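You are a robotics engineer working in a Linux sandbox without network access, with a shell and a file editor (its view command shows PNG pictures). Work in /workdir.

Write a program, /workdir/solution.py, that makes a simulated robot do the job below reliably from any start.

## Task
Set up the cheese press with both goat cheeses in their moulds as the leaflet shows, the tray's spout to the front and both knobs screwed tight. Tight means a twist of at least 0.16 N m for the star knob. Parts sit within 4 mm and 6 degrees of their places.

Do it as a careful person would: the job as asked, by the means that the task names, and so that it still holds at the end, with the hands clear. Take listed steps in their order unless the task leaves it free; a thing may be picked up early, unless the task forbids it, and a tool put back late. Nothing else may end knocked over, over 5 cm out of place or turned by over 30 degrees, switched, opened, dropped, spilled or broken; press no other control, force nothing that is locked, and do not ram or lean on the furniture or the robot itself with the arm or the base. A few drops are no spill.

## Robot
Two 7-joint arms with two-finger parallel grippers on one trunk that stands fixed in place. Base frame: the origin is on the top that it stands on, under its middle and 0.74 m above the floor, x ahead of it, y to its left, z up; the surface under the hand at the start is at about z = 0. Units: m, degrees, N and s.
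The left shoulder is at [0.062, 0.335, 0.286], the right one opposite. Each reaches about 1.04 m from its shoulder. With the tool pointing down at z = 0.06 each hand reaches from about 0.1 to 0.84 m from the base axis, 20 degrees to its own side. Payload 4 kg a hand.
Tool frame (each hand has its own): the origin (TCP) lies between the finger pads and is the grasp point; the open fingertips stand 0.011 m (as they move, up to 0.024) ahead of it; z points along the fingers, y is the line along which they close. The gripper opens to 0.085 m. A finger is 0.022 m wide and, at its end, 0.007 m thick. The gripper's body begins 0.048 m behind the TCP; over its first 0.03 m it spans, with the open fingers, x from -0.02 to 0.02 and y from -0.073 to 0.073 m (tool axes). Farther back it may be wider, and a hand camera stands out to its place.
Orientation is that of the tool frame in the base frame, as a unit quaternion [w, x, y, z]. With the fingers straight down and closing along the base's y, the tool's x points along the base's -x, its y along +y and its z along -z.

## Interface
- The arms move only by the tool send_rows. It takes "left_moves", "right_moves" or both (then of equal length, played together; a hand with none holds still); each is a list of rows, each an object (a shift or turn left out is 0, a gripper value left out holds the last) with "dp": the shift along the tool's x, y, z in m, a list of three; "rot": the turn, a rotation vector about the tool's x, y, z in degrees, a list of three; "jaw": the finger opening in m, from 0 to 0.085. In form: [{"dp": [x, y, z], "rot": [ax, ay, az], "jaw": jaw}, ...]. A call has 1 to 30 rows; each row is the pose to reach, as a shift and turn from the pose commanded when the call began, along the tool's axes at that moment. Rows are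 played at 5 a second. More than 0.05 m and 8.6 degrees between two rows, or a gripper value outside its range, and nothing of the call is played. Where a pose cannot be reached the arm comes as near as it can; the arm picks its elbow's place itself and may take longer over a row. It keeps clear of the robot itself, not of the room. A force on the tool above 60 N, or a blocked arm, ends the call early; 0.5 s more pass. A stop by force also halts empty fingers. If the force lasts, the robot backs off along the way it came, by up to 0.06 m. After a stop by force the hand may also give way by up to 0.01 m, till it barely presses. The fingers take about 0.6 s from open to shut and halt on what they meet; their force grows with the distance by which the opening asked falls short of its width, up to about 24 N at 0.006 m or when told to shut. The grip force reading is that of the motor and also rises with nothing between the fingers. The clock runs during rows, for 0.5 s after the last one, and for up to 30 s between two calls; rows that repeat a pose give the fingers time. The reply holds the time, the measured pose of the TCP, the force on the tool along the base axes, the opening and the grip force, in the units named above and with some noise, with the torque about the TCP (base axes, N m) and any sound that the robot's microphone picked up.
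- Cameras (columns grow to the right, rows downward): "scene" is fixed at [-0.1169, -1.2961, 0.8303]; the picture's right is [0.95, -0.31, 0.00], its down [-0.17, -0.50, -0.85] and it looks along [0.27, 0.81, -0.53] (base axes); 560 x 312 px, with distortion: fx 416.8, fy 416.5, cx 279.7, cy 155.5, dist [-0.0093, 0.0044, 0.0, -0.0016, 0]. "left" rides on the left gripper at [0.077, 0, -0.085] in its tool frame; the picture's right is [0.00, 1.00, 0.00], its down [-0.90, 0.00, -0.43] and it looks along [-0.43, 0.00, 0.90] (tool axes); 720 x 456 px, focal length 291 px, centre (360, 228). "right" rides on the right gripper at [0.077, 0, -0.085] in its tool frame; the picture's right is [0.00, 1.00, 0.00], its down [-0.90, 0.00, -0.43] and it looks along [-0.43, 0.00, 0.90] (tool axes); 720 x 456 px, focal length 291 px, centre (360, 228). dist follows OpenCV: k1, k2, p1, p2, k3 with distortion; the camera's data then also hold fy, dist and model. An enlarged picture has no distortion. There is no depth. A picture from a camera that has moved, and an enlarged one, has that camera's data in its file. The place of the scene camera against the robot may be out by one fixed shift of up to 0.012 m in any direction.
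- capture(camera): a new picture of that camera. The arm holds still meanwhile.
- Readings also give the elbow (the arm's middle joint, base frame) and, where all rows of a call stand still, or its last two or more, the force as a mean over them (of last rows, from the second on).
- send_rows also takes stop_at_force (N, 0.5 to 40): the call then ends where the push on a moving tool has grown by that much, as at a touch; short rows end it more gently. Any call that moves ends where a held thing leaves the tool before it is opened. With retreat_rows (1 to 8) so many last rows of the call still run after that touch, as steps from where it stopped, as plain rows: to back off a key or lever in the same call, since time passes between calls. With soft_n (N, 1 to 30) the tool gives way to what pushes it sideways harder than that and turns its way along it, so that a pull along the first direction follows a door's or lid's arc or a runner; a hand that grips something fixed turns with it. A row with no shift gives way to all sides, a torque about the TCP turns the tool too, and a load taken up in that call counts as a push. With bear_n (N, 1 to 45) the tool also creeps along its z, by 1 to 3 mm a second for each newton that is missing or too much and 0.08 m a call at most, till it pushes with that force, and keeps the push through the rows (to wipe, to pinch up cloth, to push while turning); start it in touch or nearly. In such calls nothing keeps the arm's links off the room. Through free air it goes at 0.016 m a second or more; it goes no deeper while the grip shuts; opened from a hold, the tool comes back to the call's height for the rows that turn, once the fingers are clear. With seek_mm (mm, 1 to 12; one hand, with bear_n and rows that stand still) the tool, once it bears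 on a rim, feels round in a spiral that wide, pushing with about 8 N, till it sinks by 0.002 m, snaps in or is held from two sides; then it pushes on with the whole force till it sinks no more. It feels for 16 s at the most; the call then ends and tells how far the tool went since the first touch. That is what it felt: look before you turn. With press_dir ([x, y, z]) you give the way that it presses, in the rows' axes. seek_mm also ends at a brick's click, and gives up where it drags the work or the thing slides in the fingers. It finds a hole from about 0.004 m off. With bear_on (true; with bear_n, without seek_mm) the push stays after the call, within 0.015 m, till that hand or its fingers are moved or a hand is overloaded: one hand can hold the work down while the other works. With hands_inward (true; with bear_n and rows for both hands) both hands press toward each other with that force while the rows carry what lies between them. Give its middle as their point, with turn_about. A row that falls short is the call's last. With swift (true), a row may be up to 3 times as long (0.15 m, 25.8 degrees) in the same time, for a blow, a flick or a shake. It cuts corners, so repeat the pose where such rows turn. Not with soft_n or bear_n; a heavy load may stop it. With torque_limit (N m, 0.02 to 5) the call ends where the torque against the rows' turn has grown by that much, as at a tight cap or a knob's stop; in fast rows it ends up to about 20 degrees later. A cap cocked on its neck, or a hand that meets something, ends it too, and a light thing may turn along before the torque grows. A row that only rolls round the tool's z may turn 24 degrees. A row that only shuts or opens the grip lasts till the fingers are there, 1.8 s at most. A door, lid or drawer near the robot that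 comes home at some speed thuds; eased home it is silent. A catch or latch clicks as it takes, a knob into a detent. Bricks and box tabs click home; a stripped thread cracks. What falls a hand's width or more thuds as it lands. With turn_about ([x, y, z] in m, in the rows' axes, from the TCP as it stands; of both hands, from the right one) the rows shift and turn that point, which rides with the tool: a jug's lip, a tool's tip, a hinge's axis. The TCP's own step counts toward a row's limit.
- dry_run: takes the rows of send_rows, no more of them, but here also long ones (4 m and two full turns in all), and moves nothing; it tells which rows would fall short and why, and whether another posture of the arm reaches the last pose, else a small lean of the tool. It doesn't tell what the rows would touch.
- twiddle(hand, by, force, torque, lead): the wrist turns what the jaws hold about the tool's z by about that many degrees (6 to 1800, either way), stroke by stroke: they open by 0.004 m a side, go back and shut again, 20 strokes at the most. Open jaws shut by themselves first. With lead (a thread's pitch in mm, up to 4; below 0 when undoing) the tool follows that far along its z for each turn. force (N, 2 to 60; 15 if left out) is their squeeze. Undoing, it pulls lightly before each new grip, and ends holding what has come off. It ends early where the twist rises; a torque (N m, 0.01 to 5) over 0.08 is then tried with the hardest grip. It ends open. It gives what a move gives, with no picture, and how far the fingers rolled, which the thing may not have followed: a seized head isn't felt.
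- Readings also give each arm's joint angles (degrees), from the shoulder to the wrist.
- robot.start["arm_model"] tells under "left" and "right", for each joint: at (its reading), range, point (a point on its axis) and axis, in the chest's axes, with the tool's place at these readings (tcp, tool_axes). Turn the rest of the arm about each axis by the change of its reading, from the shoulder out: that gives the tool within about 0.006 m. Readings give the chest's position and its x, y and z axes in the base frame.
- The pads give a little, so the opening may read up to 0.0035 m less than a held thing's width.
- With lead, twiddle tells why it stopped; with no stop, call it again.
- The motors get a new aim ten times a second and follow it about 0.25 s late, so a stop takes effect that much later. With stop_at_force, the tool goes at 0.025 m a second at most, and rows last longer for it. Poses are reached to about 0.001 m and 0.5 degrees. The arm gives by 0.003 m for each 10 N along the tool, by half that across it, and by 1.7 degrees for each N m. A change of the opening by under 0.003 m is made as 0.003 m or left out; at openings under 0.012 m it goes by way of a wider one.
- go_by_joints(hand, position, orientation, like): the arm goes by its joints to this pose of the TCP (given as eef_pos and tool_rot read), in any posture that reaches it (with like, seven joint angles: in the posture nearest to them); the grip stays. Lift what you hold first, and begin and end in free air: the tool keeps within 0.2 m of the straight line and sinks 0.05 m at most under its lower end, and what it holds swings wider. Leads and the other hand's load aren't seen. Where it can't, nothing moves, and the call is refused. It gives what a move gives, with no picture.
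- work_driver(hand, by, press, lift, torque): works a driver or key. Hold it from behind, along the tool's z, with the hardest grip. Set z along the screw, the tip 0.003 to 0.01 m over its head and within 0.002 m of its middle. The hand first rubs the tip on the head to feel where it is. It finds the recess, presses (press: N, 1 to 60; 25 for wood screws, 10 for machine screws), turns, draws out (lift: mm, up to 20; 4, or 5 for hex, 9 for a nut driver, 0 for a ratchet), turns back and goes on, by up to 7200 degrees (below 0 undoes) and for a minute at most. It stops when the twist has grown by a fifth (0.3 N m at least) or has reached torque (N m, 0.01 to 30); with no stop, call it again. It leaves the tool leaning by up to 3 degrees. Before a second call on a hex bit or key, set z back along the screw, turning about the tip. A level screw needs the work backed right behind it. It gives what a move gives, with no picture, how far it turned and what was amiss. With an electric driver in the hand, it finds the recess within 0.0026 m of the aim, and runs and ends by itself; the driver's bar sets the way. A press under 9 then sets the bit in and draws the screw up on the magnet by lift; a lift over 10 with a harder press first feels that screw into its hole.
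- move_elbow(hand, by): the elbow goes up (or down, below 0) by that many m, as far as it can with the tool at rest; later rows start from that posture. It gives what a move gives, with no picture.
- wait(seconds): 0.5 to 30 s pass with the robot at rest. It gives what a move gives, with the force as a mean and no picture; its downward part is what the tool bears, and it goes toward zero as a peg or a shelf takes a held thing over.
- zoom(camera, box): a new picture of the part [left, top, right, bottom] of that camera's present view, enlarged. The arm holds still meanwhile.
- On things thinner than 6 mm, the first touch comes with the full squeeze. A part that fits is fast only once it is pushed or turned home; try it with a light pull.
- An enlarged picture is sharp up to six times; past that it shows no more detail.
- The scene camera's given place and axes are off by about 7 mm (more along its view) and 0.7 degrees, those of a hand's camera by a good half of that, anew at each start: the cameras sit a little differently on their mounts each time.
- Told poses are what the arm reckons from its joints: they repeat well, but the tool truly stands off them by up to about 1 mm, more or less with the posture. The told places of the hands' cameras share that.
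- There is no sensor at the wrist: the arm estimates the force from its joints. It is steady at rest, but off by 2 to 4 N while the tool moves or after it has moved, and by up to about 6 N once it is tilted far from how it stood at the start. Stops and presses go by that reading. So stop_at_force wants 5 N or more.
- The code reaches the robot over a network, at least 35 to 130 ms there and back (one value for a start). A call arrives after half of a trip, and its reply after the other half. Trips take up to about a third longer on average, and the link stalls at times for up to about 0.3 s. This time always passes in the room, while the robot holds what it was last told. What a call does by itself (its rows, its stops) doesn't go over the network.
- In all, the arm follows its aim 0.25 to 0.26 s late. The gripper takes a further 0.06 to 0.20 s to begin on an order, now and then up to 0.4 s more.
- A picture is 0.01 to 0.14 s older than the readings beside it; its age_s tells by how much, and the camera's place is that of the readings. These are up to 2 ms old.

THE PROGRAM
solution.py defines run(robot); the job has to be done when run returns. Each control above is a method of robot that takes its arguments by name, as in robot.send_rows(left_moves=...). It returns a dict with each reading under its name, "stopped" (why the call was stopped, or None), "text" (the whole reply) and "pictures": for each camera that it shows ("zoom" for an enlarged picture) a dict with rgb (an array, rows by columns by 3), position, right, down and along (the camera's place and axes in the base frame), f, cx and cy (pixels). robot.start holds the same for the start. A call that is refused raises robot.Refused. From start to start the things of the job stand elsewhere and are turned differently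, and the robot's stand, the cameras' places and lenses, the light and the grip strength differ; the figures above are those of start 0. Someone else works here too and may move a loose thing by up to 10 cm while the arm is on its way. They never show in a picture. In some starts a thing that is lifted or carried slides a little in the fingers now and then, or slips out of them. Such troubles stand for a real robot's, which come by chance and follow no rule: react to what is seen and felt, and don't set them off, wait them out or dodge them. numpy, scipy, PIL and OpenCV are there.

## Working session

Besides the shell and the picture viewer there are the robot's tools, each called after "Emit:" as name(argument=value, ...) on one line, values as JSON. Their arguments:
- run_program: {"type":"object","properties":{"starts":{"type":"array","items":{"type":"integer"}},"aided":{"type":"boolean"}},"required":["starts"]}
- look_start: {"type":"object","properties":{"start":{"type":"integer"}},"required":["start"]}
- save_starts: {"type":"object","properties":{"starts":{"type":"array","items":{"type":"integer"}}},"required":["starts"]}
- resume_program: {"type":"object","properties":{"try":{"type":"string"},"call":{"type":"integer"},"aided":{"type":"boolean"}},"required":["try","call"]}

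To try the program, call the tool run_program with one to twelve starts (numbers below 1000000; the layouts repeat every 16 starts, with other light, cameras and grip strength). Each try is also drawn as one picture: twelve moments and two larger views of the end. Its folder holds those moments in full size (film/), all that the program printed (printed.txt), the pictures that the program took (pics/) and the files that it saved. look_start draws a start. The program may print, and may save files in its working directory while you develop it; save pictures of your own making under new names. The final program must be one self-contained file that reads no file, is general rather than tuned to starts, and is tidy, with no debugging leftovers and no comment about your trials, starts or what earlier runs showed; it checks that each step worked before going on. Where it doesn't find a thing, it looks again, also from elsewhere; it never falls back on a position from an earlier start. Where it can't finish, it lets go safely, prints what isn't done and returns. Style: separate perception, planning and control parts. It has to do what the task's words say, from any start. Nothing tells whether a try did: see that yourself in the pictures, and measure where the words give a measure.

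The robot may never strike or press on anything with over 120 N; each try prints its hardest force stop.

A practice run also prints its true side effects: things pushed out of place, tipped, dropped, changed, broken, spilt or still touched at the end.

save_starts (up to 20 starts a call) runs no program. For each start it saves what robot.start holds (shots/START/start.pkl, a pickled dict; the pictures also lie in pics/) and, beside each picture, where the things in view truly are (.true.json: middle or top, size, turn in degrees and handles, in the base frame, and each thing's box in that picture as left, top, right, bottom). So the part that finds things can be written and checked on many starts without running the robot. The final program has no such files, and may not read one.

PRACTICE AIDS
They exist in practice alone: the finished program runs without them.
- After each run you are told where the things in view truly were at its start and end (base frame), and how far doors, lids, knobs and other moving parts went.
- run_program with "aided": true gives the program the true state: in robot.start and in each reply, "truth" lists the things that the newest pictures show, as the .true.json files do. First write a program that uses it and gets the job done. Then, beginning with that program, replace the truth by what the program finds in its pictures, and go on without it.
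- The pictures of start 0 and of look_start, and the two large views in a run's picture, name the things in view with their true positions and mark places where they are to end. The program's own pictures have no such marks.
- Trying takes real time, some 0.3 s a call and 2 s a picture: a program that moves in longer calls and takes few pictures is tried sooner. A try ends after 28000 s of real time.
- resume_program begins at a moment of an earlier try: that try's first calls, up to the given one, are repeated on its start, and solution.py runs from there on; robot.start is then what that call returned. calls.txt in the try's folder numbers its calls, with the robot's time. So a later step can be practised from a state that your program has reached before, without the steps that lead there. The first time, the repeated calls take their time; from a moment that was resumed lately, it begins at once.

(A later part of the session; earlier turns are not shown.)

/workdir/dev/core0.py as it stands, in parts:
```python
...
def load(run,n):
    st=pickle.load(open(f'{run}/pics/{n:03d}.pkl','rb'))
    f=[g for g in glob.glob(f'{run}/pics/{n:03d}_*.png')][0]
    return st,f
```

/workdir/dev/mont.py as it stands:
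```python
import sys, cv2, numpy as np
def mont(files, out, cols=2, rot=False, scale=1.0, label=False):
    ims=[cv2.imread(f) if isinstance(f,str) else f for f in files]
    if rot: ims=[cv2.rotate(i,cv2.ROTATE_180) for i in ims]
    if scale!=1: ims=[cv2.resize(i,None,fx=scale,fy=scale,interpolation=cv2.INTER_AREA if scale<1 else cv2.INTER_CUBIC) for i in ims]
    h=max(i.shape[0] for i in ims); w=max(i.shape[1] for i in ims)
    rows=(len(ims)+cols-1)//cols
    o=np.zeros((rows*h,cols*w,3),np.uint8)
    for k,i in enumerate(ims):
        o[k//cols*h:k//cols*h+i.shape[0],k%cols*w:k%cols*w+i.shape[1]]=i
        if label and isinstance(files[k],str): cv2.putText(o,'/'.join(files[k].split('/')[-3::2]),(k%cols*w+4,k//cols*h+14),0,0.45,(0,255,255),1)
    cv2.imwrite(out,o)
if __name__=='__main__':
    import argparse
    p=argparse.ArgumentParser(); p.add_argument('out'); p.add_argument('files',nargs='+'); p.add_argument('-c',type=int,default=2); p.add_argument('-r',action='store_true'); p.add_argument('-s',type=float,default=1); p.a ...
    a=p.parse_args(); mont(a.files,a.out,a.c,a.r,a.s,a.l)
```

View /workdir/start0/pics/000_scene.png

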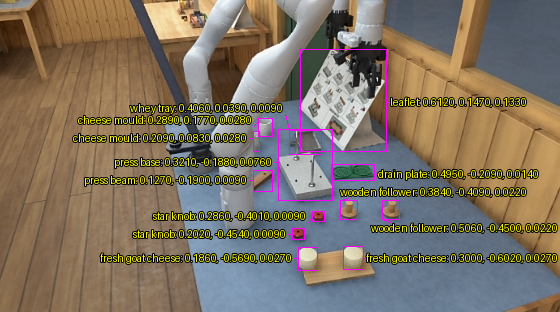

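```bash
cd /workdir; cat dev/lay.py; cat shots/0/pics/000_scene.true.json | head -c 2500; ls runs/00[4-9]*/pics | head -200
```

```text
import json, pickle, numpy as np, cv2
ims=[]
for s in range(16):
    st=pickle.load(open(f'shots/{s}/start.pkl','rb'))
    T={}
    for c in ('scene','left','right'):
        for t in json.load(open(f'shots/{s}/pics/000_{c}.true.json'))['things']:
            T[(t['name'],tuple(t['centre']))]=t
    im=np.full((400,500,3),255,np.uint8)
    P=lambda x,y:(int(200-y*350),int(320-x*350))
    print(s, len(T), st['left_eef_pos'],st['left_tool_rot'],st['right_eef_pos'],st['right_tool_rot'],st['chest position'], st['arm_model']['left']['point'][0], st['arm_model']['right']['point'][0])
    for t in T.values():
        a=np.radians(t['yaw']);R=np.array([[np.cos(a),-np.sin(a)],[np.sin(a),np.cos(a)]])
        pts=[P(*(np.array(t['centre'][:2])+R@(np.array(t['size'][:2])/2*q))) for q in ([1,1],[1,-1],[-1,-1],[-1,1])]
        cv2.polylines(im,[np.array(pts)],True,(0,0,0))
        cv2.line(im,P(*t['centre'][:2]),P(*(np.array(t['centre'][:2])+R@[0,t['size'][1]/2])),(0,0,255))
        cv2.putText(im,t['name'].split()[-1][:4],P(*t['centre'][:2]),0,0.4,(255,0,0))
        if t['name'] in('press base','whey tray','leaflet','press beam','drain plate'): print('    ',t['name'],t['centre'],t['size'],t['yaw'])
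    for y in (.33,-.33): cv2.circle(im,P(.06,y),16,(0,128,0),2)
    cv2.circle(im,P(0,0),16,(0,128,128),2)
    for h in ('left','right'): cv2.circle(im,P(*st[h+'_eef_pos'][:2]),4,(255,0,255),-1)
    cv2.putText(im,str(s),(5,20),0,0.7,(0,0,0)); cv2.rectangle(im,(0,0),(499,399),(0,0,0))
    ims.append(im)
import sys; sys.path.insert(0,'dev')
from mont import mont
mont(ims,'dev/a.png',4)
{"time_s": 0.0, "things": [{"name": "press base", "centre": [0.321, -0.188, 0.076], "size": [0.23, 0.124, 0.151], "yaw": 87.0, "tilt": 0, "foot_top_z": [0.0, 0.151], "box": [278, 129, 332, 200]}, {"name": "whey tray", "centre": [0.406, 0.039, 0.009], "size": [0.146, 0.111, 0.017], "yaw": -100.0, "tilt": 0, "foot_top_z": [0.0, 0.017], "box": [289, 130, 321, 154]}, {"name": "drain plate", "centre": [0.495, -0.209, 0.014], "size": [0.138, 0.07, 0.028], "yaw": -12.0, "tilt": 0, "foot_top_z": [0.0, 0.028], "box": [331, 164, 374, 180]}, {"name": "cheese mould", "centre": [0.209, 0.083, 0.028], "size": [0.058, 0.058, 0.056], "yaw": 110.0, "tilt": 0, "foot_top_z": [0.0, 0.056], "box": [253, 131, 259, 151]}, {"name": "fresh goat cheese", "centre": [0.186, -0.569, 0.027], "size": [0.05, 0.05, 0.034], "yaw": -97.0, "tilt": 0, "foot_top_z": [0.01, 0.044], "box": [298, 247, 317, 270]}, {"name": "wooden follower", "centre": [0.384, -0.409, 0.022], "size": [0.05, 0.05, 0.044], "yaw": 27.0, "tilt": 0, "foot_top_z": [0.0, 0.044], "box": [340, 200, 357, 219]}, {"name": "cheese mould", "centre": [0.289, 0.177, 0.028], "size": [0.058, 0.058, 0.056], "yaw": -61.0, "tilt": 0, "foot_top_z": [0.0, 0.056], "box": [258, 118, 272, 136]}, {"name": "fresh goat cheese", "centre": [0.3, -0.602, 0.027], "size": [0.05, 0.05, 0.034], "yaw": -97.0, "tilt": 0, "foot_top_z": [0.01, 0.044], "box": [343, 246, 363, 269]}, {"name":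 "wooden follower", "centre": [0.506, -0.45, 0.022], "size": [0.05, 0.05, 0.044], "yaw": 32.0, "tilt": 0, "foot_top_z": [0.0, 0.044], "box": [382, 200, 399, 219]}, {"name": "press beam", "centre": [0.127, -0.19, 0.009], "size": [0.21, 0.034, 0.018], "yaw": -144.0, "tilt": 0, "foot_top_z": [0.0, 0.018], "box": [253, 170, 272, 191]}, {"name": "star knob", "centre": [0.286, -0.401, 0.009], "size": [0.037, 0.037, 0.018], "yaw": 161.0, "tilt": 0, "foot_top_z": [0.0, 0.018], "box": [312, 211, 324, 221]}, {"name": "star knob", "centre": [0.202, -0.454, 0.009], "size": [0.037, 0.037, 0.018], "yaw": -115.0, "tilt": 0, "foot_top_z": [0.0, 0.018], "box": [292, 228, 304, 239]}, {"name": "leaflet", "centre": [0.612, 0.147, 0.133], "size": [0.42, 0.193, 0.265], "yaw": -87.0, "tilt": 0, "foot_top_z": [0.0, 0.265], "box": [300, 49, 386, 151]}]}runs/004_start0/pics:
000_left.json
000_left.png
000_right.json
000_right.png
000_scene.json
000_scene.png
002.pkl
002_zoom.json
002_zoom.png
004.pkl
005_zoom.json
005_zoom.png
006.pkl
007_zoom.json
007_zoom.png
008.pkl
010_zoom.json
010_zoom.png
011.pkl
012.pkl
013_zoom.json
013_zoom.png
014_zoom.json
014_zoom.png
016.pkl
020_zoom.json
020_zoom.png
021.pkl
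023.pkl
026_zoom.json
026_zoom.png
027.pkl
028_zoom.json
028_zoom.png
029.pkl
033.pkl
033_zoom.json
033_zoom.png
035.pkl
035_zoom.json
035_zoom.png
039.pkl
041.pkl
041_zoom.json
041_zoom.png
043_zoom.json
043_zoom.png
045.pkl
047.pkl
048_zoom.json
048_zoom.png
050_zoom.json
050_zoom.png
051.pkl
053.pkl
055_zoom.json
055_zoom.png
057.pkl
057_zoom.json
057_zoom.png
058.pkl
062_zoom.json
062_zoom.png
065_zoom.json
065_zoom.png
070_right.json
070_right.png
071_zoom.json
071_zoom.png

runs/005_start0/pics:
000_left.json
000_left.png
000_right.json
000_right.png
000_scene.json
000_scene.png
005.pkl
006_zoom.json
006_zoom.png
007.pkl
008_zoom.json
008_zoom.png
009.pkl
010.pkl
011_zoom.json
011_zoom.png
012_zoom.json
012_zoom.png
014.pkl
016.pkl
017_zoom.json
017_zoom.png
018.pkl
019.pkl
019_zoom.json
019_zoom.png
021.pkl
021_zoom.json
021_zoom.png
022_zoom.json
022_zoom.png
023.pkl
025_zoom.json
025_zoom.png
027.pkl
028_zoom.json
028_zoom.png
029.pkl
033.pkl
033_zoom.json
033_zoom.png
035.pkl
035_zoom.json
035_zoom.png
039.pkl
040_zoom.json
040_zoom.png
041.pkl
042_zoom.json
042_zoom.png
045.pkl
047.pkl
047_zoom.json
047_zoom.png
049_zoom.json
049_zoom.png
051.pkl
052.pkl
054.pkl
055.pkl
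055_zoom.json
055_zoom.png
057_zoom.json
057_zoom.png
058.pkl
060.pkl
062.pkl
063_zoom.json
063_zoom.png
064.pkl
064_zoom.json
064_zoom.png
066.pkl
066_zoom.json
066_zoom.png
067_zoom.json
067_zoom.png
071_zoom.json
071_zoom.png
074_zoom.json
074_zoom.png
076_right.json
076_right.png
079_right.json
079_right.png
081_right.json
081_right.png

runs/006_start0/pics:
000_left.json
000_left.png
000_right.json
000_right.png
000_scene.json
000_scene.png
004.pkl
005_right.json
005_right.png
007.pkl
009_right.json
009_right.png
010.pkl
012_right.json
012_right.png
020.pkl
025_right.json
025_right.png
026.pkl
027.pkl
031.pkl
033_right.json
033_right.png
034_zoom.json
034_zoom.png
039_right.json
039_right.png
040.pkl
045.pkl
046.pkl
050.pkl
050_right.json
050_right.png
056_right.json
056_right.png
057_zoom.json
057_zoom.png
058.pkl
062_right.json
```

```bash
cd /workdir; python3 dev/mont.py dev/a.png shots/{0,1,2,3}/pics/000_left.png shots/{0,1,2,3}/pics/000_right.png shots/{4,5,6,7}/pics/000_left.png shots/{4,5,6,7}/pics/000_right.png -c 4 -s 0.68 -l
```

```text
(no output)
```

View /workdir/dev/a.png

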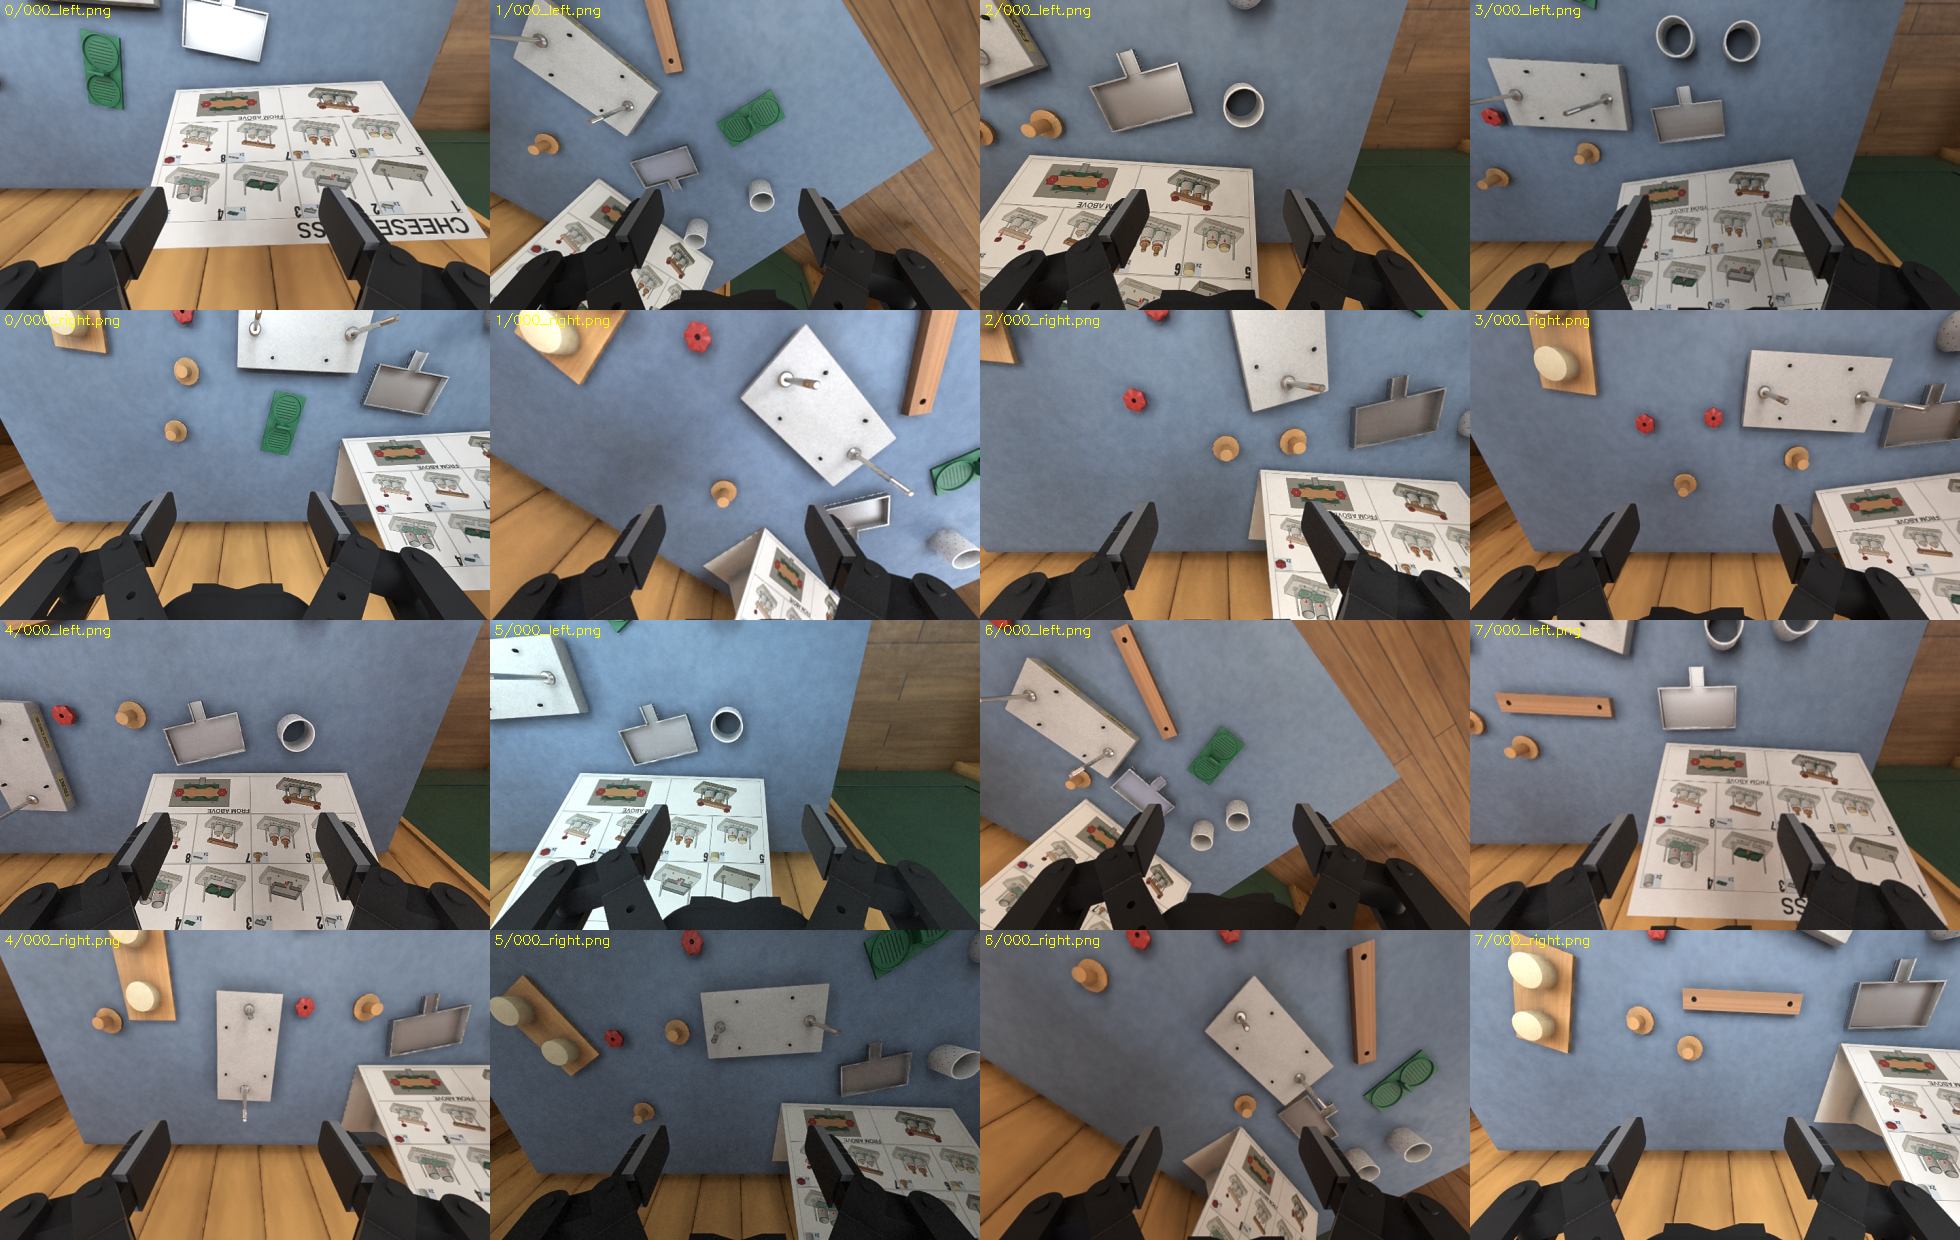

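```bash
cd /workdir; python3 dev/lay.py | grep -v '^    ' | cut -c1-230
```

```text
0 13 [0.5386, 0.0722, 0.355] [0.0, -0.001, 1.0, 0.0] [0.4581, -0.2924, 0.3552] [0.0, 0.0, 1.0, 0.0] [-0.0, -0.0001, 0.2859] [0.06, 0.33, -0.1283] [0.06, -0.33, -0.1283]
1 13 [0.4152, 0.4696, 0.3449] [0.0, 0.001, 1.0, 0.0] [0.3708, 0.0618, 0.2543] [0.0, 0.001, 1.0, 0.0] [-0.0001, -0.0001, 0.286] [0.06, 0.33, -0.1283] [0.06, -0.33, -0.1283]
2 13 [0.4605, 0.2882, 0.2516] [0.0, -0.001, 1.0, -0.001] [0.4373, -0.1426, 0.2831] [0.001, 0.0, 1.0, 0.001] [0.0001, -0.0001, 0.2858] [0.06, 0.33, -0.1283] [0.06, -0.33, -0.1283]
3 14 [0.4272, 0.1704, 0.3391] [0.001, -0.001, 1.0, 0.0] [0.4537, -0.299, 0.3052] [0.0, 0.0, 1.0, 0.0] [0.0001, -0.0002, 0.2859] [0.06, 0.33, -0.1283] [0.06, -0.33, -0.1283]
4 13 [0.4301, 0.162, 0.3146] [0.0, -0.001, 1.0, 0.0] [0.4561, -0.2954, 0.3556] [0.001, 0.0, 1.0, 0.0] [-0.0, 0.0, 0.2859] [0.06, 0.33, -0.1283] [0.06, -0.33, -0.1283]
5 13 [0.4728, 0.2693, 0.3222] [0.0, -0.001, 1.0, 0.001] [0.4151, -0.1974, 0.3362] [0.0, 0.0, 1.0, 0.0] [0.0001, -0.0002, 0.2859] [0.06, 0.33, -0.1283] [0.06, -0.33, -0.1283]
6 11 [0.388, 0.4449, 0.3522] [-0.001, 0.0, 1.0, 0.0] [0.3745, 0.0368, 0.3133] [0.0, 0.001, 1.0, 0.0] [-0.0001, 0.0, 0.2858] [0.06, 0.33, -0.1283] [0.06, -0.33, -0.1283]
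7 14 [0.4533, 0.0768, 0.3327] [0.0, -0.001, 1.0, 0.0] [0.4712, -0.2709, 0.3109] [0.0, 0.0, 1.0, 0.0] [0.0, -0.0, 0.2858] [0.06, 0.33, -0.1283] [0.06, -0.33, -0.1283]
8 14 [0.4652, 0.6106, 0.283] [0.001, 0.0, 1.0, 0.0] [0.3747, 0.031, 0.2706] [0.0, 0.0, 1.0, 0.0] [0.0, -0.0001, 0.2857] [0.06, 0.33, -0.1283] [0.06, -0.33, -0.1283]
9 13 [0.4262, 0.1721, 0.3367] [0.0, -0.001, 1.0, 0.0] [0.4326, -0.1561, 0.2781] [0.001, -0.001, 1.0, -0.001] [-0.0001, -0.0001, 0.2858] [0.06, 0.33, -0.1283] [0.06, -0.33, -0.1283]
10 13 [0.4147, 0.1991, 0.3505] [0.0, -0.001, 1.0, 0.0] [0.489, -0.2371, 0.2999] [0.0, 0.0, 1.0, -0.001] [0.0002, -0.0, 0.2857] [0.06, 0.33, -0.1283] [0.06, -0.33, -0.1283]
11 13 [0.4203, 0.5061, 0.2631] [0.0, 0.0, 1.0, 0.001] [0.3757, 0.0082, 0.2865] [0.0, 0.0, 1.0, -0.001] [-0.0001, 0.0001, 0.2857] [0.06, 0.33, -0.1283] [0.06, -0.33, -0.1283]
12 13 [0.4363, 0.1447, 0.2509] [0.0, -0.001, 1.0, 0.001] [0.4226, -0.1824, 0.3517] [0.001, 0.0, 1.0, 0.001] [0.0001, -0.0001, 0.2857] [0.06, 0.33, -0.1283] [0.06, -0.33, -0.1283]
13 13 [0.4229, 0.1808, 0.3499] [0.001, -0.001, 1.0, 0.0] [0.4646, -0.2825, 0.2761] [0.0, 0.0, 1.0, 0.0] [0.0, -0.0003, 0.2857] [0.06, 0.33, -0.1283] [0.06, -0.33, -0.1283]
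14 13 [0.4433, 0.1231, 0.2699] [0.0, -0.001, 1.0, 0.0] [0.4566, -0.2941, 0.2912] [0.0, -0.001, 1.0, 0.0] [-0.0001, -0.0, 0.2858] [0.06, 0.33, -0.1283] [0.06, -0.33, -0.1283]
15 13 [0.4149, 0.1977, 0.3458] [-0.001, -0.002, 1.0, 0.0] [0.4281, -0.1677, 0.2715] [0.0, 0.0, 1.0, 0.0] [0.0002, 0.0001, 0.2856] [0.06, 0.33, -0.1283] [0.06, -0.33, -0.1283]
```

View /workdir/dev/a.png

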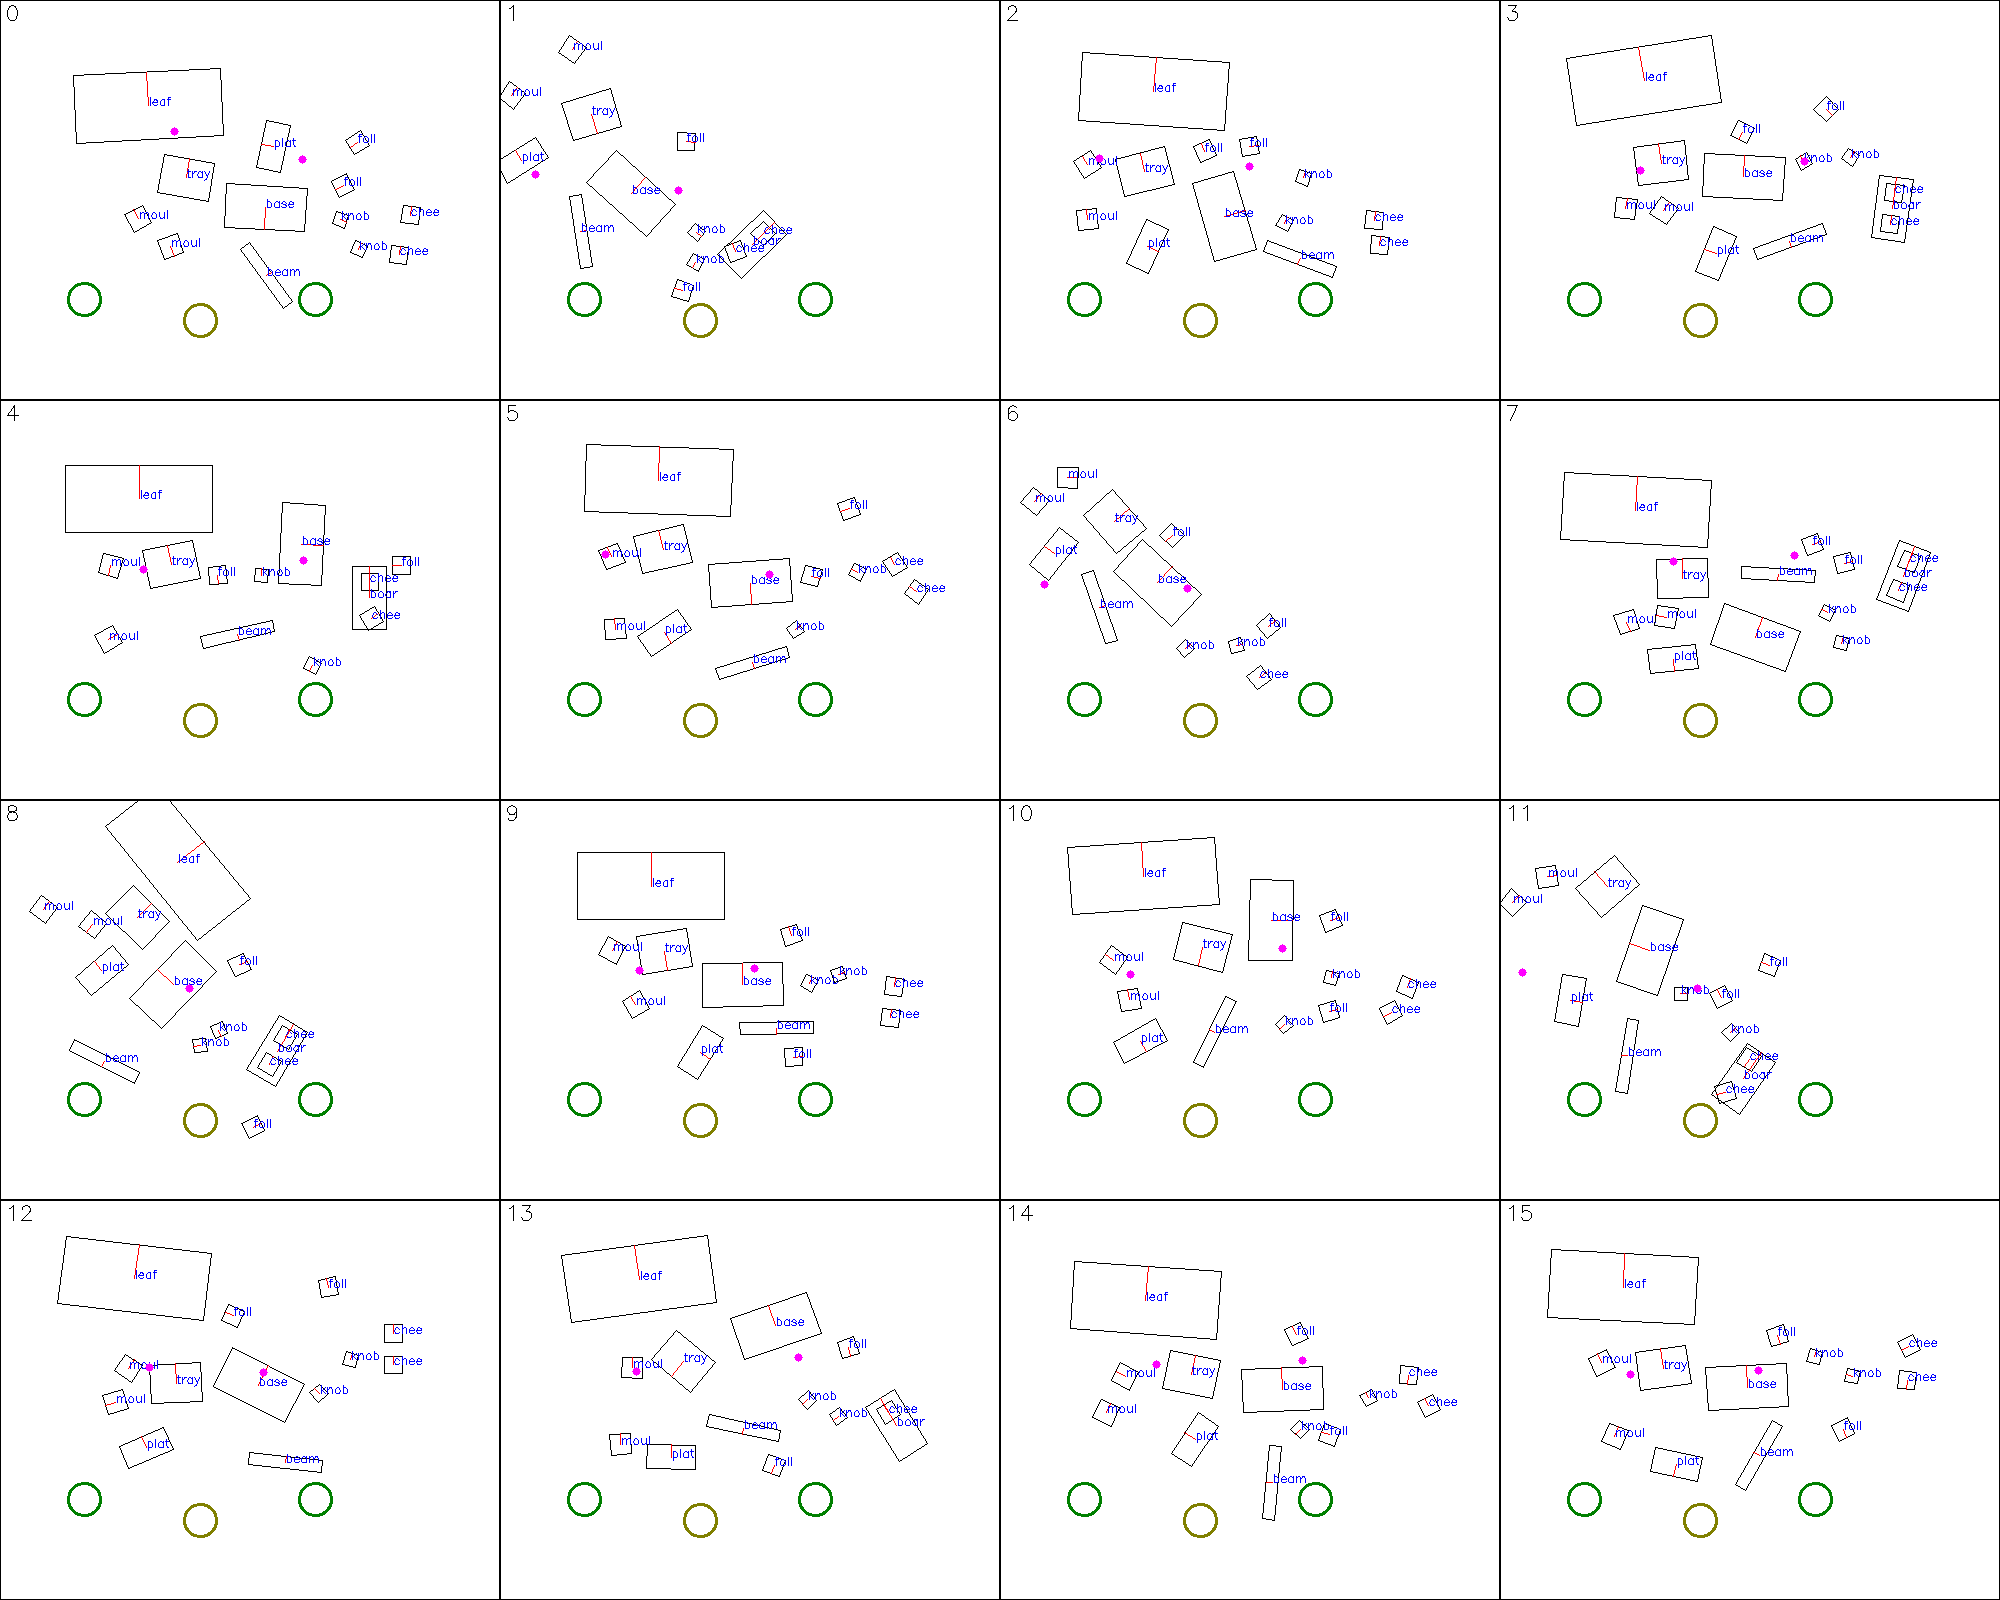

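```bash
cd /workdir; python3 dev/mont.py dev/a.png $(ls runs/006_start0/pics/*_right.png runs/008_start0/pics/*_right.png runs/009_start0/pics/*_right.png| grep -v /000_) -c 5 -s 0.55 -l; python3 - <<'E'
import pickle,numpy as np
st=pickle.load(open('shots/0/start.pkl','rb'))
print(st.keys())
for h in('left','right'):
    print({k:np.round(v,4).tolist() if not isinstance(v,str) else v for k,v in st['arm_model'][h].items()})
print(st['text'][-900:])
E
cat runs/009_start0/printed.txt | tail -20 | cut -c1-600
```

```text
dict_keys(['stopped', 'text', 'clock', 'left_eef_pos', 'left_tool_rot', 'left_ft_force', 'left_ft_torque', 'left_gripper_width', 'left_grasp_force', 'left_joint angles', 'left_elbow', 'right_eef_pos', 'right_tool_rot', 'right_ft_force', 'right_ft_torque', 'right_gripper_width', 'right_grasp_force', 'right_joint angles', 'right_elbow', 'chest position', 'chest axes', 'pictures', 'arm_model'])
['clock: 247.7', 'right_eef_pos: [0.3166, -0.2738, 0.1733]', 'right_tool_rot: [-0.001, -0.69, 0.724, 0.002]', 'right_ft_force: [-0.3, 0.7, 0.6]', 'right_mean force: [-0.49, 0.61, 0.57]', 'right_ft_torque: [-0.2, -0.11, -0.23]', 'right_gripper_width: 0.0552', 'right_grasp_force: 0.0', 'right_joint angles: [4.2, 5.8, -8.3, 129.1, 1.0, 45.3, -106.0]', 'fingers rolled: 360.0', 'strokes: 3']
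137.1828420162201 ['stopped', 'text', 'clock', 'chest position', 'chest axes', 'fingers rolled', 'strokes', 'truth', 'pictures']
[([0.317, -0.273, 0.153], 178.0), ([0.202, -0.454, 0.009], -115.0)]
['clock: 280.2', 'right_eef_pos: [0.3164, -0.2732, 0.1726]', 'right_tool_rot: [0.001, -0.691, 0.722, 0.0]', 'right_ft_force: [-0.8, 0.8, 0.6]', 'right_mean force: [-0.83, 0.82, 0.52]', 'right_ft_torque: [-0.21, -0.19, -0.15]', 'right_gripper_width: 0.0552', 'right_grasp_force: 0.1', 'right_joint angles: [8.3, 5.6, -4.1, 129.5, 0.5, 44.8, -105.2]', 'fingers rolled: 360.0', 'strokes: 3']
139.59263038635254 ['stopped', 'text', 'clock', 'chest position', 'chest axes', 'fingers rolled', 'strokes', 'truth', 'pictures']
[([0.317, -0.273, 0.152], 178.0), ([0.202, -0.454, 0.009], -115.0)]
['clock: 339.9', 'right_eef_pos: [0.3164, -0.2738, 0.1704]', 'right_tool_rot: [0.001, -0.69, 0.724, -0.003]', 'right_ft_force: [0.3, -0.5, 0.6]', 'right_mean force: [0.39, -0.49, 0.61]', 'right_ft_torque: [0.0, -0.15, 0.02]', 'right_gripper_width: 0.0552', 'right_grasp_force: 0.0', 'right_joint angles: [12.8, 5.7, 0.4, 130.0, 0.4, 44.2, -105.4]', 'fingers rolled: 720.0', 'strokes: 5']
286.4760584831238 ['stopped', 'text', 'clock', 'chest position', 'chest axes', 'fingers rolled', 'strokes', 'truth', 'pictures']
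[([0.317, -0.273, 0.149], 179.0), ([0.202, -0.454, 0.009], -115.0)]ls: cannot access 'runs/009_start0/pics/*_right.png': No such file or directory
Traceback (most recent call last):
  File "<stdin>", line 5, in <module>
numpy._core._exceptions._UFuncOutputCastingError: Cannot cast ufunc 'multiply' output from dtype('float64') to dtype('bool') with casting rule 'same_kind'
```

View /workdir/dev/a.png

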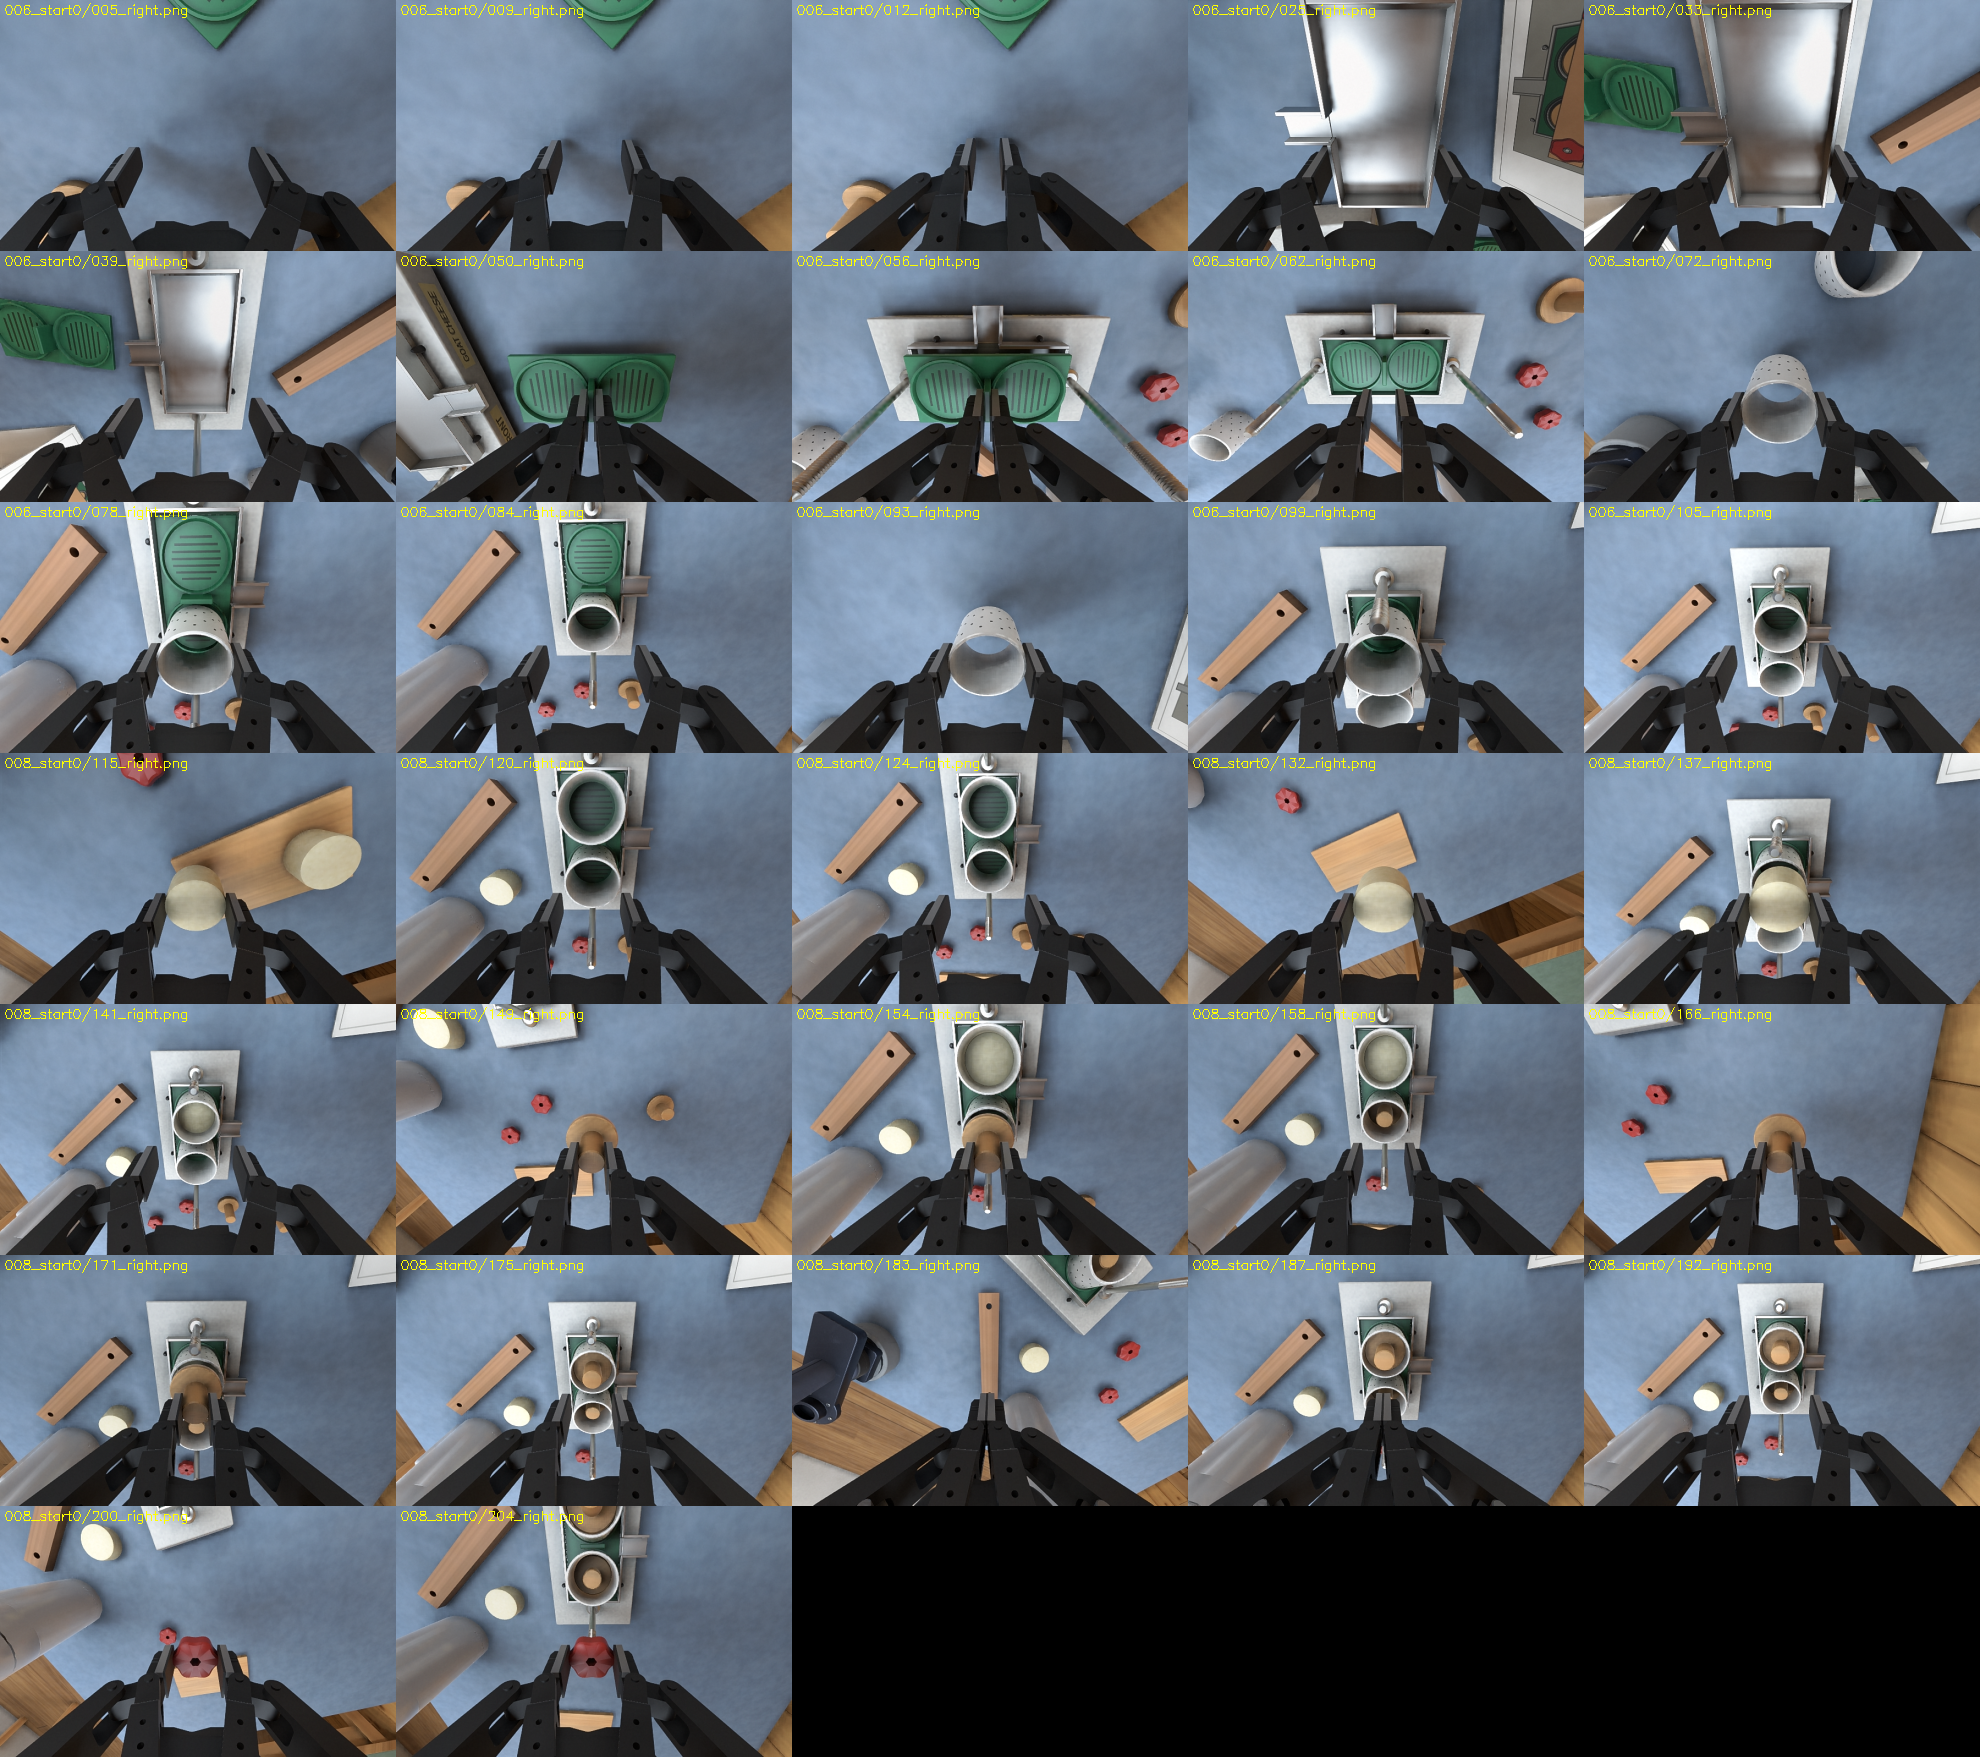

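```bash
cd /workdir; python3 - <<'E'
import pickle,numpy as np
st=pickle.load(open('shots/0/start.pkl','rb'))
for h in('left','right'):
    for k,v in st['arm_model'][h].items(): print(h,k,v)
print(st['text'][-600:])
print({k:(v if k!='rgb' else v.shape) for k,v in st['pictures']['right'].items()})
E
cat runs/003_start0/printed.txt | cut -c1-420 | head -30
```

```text
left at [19.33, 34.66, -20.06, 51.39, 11.32, 95.49, 145.0]
left range [[-175.0, 175.0], [-126.0, 126.0], [-175.0, 175.0], [2.0, 145.0], [-175.0, 175.0], [-117.0, 117.0], [-175.0, 175.0]]
left point [[0.06, 0.33, -0.1283], [0.0618, 0.3351, 0.0], [0.1768, 0.3015, 0.1731], [0.286, 0.2568, 0.3474], [0.4524, 0.1329, 0.3686], [0.5387, 0.0723, 0.3787], [0.5386, 0.0722, 0.2113]]
left axis [[0.0, 0.0, -1.0], [0.3311, 0.9436, 0.0], [0.5367, -0.1883, 0.8225], [0.5772, 0.7929, -0.1951], [0.8158, -0.5703, 0.0958], [0.5729, 0.8196, 0.0002], [0.0002, 0.0001, -1.0]]
left slides [False, False, False, False, False, False, False]
left tcp [0.5387, 0.0722, 0.0692]
left tool_axes [[-1.0, -0.0007, -0.0002], [-0.0007, 1.0, 0.0001], [0.0002, 0.0001, -1.0]]
right at [-42.6, 29.5, -79.06, 82.53, 28.95, 91.14, 145.75]
right range [[-175.0, 175.0], [-126.0, 126.0], [-175.0, 175.0], [2.0, 145.0], [-175.0, 175.0], [-117.0, 117.0], [-175.0, 175.0]]
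right point [[0.06, -0.33, -0.1283], [0.0564, -0.334, 0.0], [0.1283, -0.4088, 0.1831], [0.2014, -0.4743, 0.3693], [0.3705, -0.3525, 0.3767], [0.4579, -0.2928, 0.3789], [0.458, -0.2927, 0.2114]]
right axis [[0.0, 0.0, 1.0], [0.6769, 0.736, 0.0], [-0.3624, 0.3333, -0.8704], [-0.5005, 0.7182, 0.4835], [-0.8267, -0.5623, -0.0205], [-0.5624, 0.8268, -0.0005], [-0.0008, 0.0001, 1.0]]
right slides [False, False, False, False, False, False, False]
right tcp [0.4581, -0.2927, 0.0694]
right tool_axes [[-1.0, 0.0004, -0.0008], [0.0004, 1.0, -0.0001], [0.0008, -0.0001, -1.0]]
0.0, 0.0]
left_ft_torque: [0.0, 0.0, 0.0]
left_gripper_width: 0.0852
left_grasp_force: 0.2
left_joint angles: [19.3, 34.7, -20.1, 51.4, 11.3, 95.5, 145.0]
left_elbow: [0.286, 0.2572, 0.6328]
right_eef_pos: [0.4581, -0.2924, 0.3552]
right_tool_rot: [0.0, 0.0, 1.0, 0.0]
right_ft_force: [0.0, 0.0, 0.0]
right_ft_torque: [0.0, 0.0, 0.0]
right_gripper_width: 0.0852
right_grasp_force: 0.0
right_joint angles: [-42.6, 29.5, -79.1, 82.5, 28.9, 91.1, 145.8]
right_elbow: [0.2021, -0.4739, 0.6551]
chest position: [-0.0, -0.0001, 0.2859]
chest axes: [[1.0, 0.0004, 0.0], [-0.0004, 1.0, 0.0], [0.0, 0.0, 1.0]]
{'position': array([ 0.3798, -0.292 ,  0.4402]), 'right': array([ 8.0e-04,  1.0e+00, -1.4e-03]), 'down': array([ 9.018e-01, -1.000e-04,  4.323e-01]), 'along': array([ 0.4323, -0.0015, -0.9018]), 'f': 290.8, 'cx': 360.0, 'cy': 228.0, 'age_s': 0.075, 'rgb': (456, 720, 3)}
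/workdir/runs/003_start0 ['.link', 'solution.py', 'printed.txt', 'pics']
[-1.49694012e-04  0.00000000e+00 -1.00011398e+00]
right mv [ 0.4581 -0.2924  0.3752] err [ 0.  -0.6  0.2] rot [0. 0. 0.] F [0.7, 0.5, 0.0] w 0.0852 0.2 j [-42.0, 28.8, -79.3, 79.1, 28.4, 94.4, 146.7] None [] t 1.3 2.27
clock: 1.3
left_eef_pos: [0.5386, 0.0722, 0.355]
left_tool_rot: [0.0, -0.001, 1.0, 0.0]
left_ft_force: [0.7, 0.1, -0.3]
left_ft_torque: [0.03, 0.05, 0.01]
left_gripper_width: 0.0852
left_grasp_force: 0.0
left_joint angles: [19.3, 34.6, -20.1, 51.4, 11.3, 95.5, 145.0]
left_elbow: [0.286, 0.2572, 0.6328]
right_eef_pos: [0.4581, -0.293, 0.3754]
right_tool_rot: [0.0, 0.0, 1.0, 0.0]
right_ft_force: [0.7, 0.5, 0.0]
right_ft_torque: [-0.03, 0.05, -0.17]
right_gripper_width: 0.0852
right_grasp_force: 0.2
right_joint angles: [-42.0, 28.8, -79.3, 79.1, 28.4, 94.4, 146.7]
right_elbow: [0.1991, -0.4699, 0.658]
right joints allow a turn about the tool's z of: [350.0, -50.0]
chest position: [-0.0, -0.0001, 0.2859]
chest axes: [[1.0, 0.0, 0.0], [0.0, 1.0, 0.0], [0.0, 0.0, 1.0]]
dict_keys(['stopped', 'text', 'taken', 'truth', 'pictures']) taken
right mv [ 0.3538 -0.188   0.2801] err [-0.6 -0.5 -0.1] rot [0.09 0.05 0.14] F [0.6, 0.0, -0.1] w 0.0852 0.0 j [-21.5, 39.6, -70.6, 88.1, 17.7, 95.5, 128.7] None [] t 3.1 3.23
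right mv [ 0.321 -0.188  0.25 ] err [ 0.6 -0.3 -0.2] rot [ 0.34 -0.11  0.  ] F [0.3, 0.4, 0.9] w 0.0852 0.1 j [-39.2, 19.0, -84.1, 113.6, 21.1, 66.0, 126.6] None [] t 4.8 2.55
right mv [ 0.321 -0.188  0.25 ] err [-0.1 -0.4 -0.6] rot [ 0.08  0.08 -0.16] F [1.3, -1.1, 1.5] w 0.0852 0.0 j [-26.4, 7.5, -59.6, 113.9, 7.2, 62.4, 53.7] None [] t 7.9 5.34
right mv [ 0.321 -0.188  0.25 ] err [ 0.1 -0.6 -0.4] rot [ 0.34 -0.11  0.  ] F [1.4, -0.8, -1.3] w 0.0852 0.1 j [-14.6, 5.2, -45.3, 114.2, 3.8, 62.1, -32.5] None [] t 11.0 5.11
right mv [ 0.421 -0.188  0.25 ] err [ 0.6 -0.9 -0.7] rot [ 0.34 -0.23 -0.11] F [-1.0, -0.4, 0.4] w 0.0852 0.2 j [-12.0, 19.7, -43.7, 99.9, 14.3, 66.3, -35.8] None [] t 12.5 2.46
every row is in reach
```

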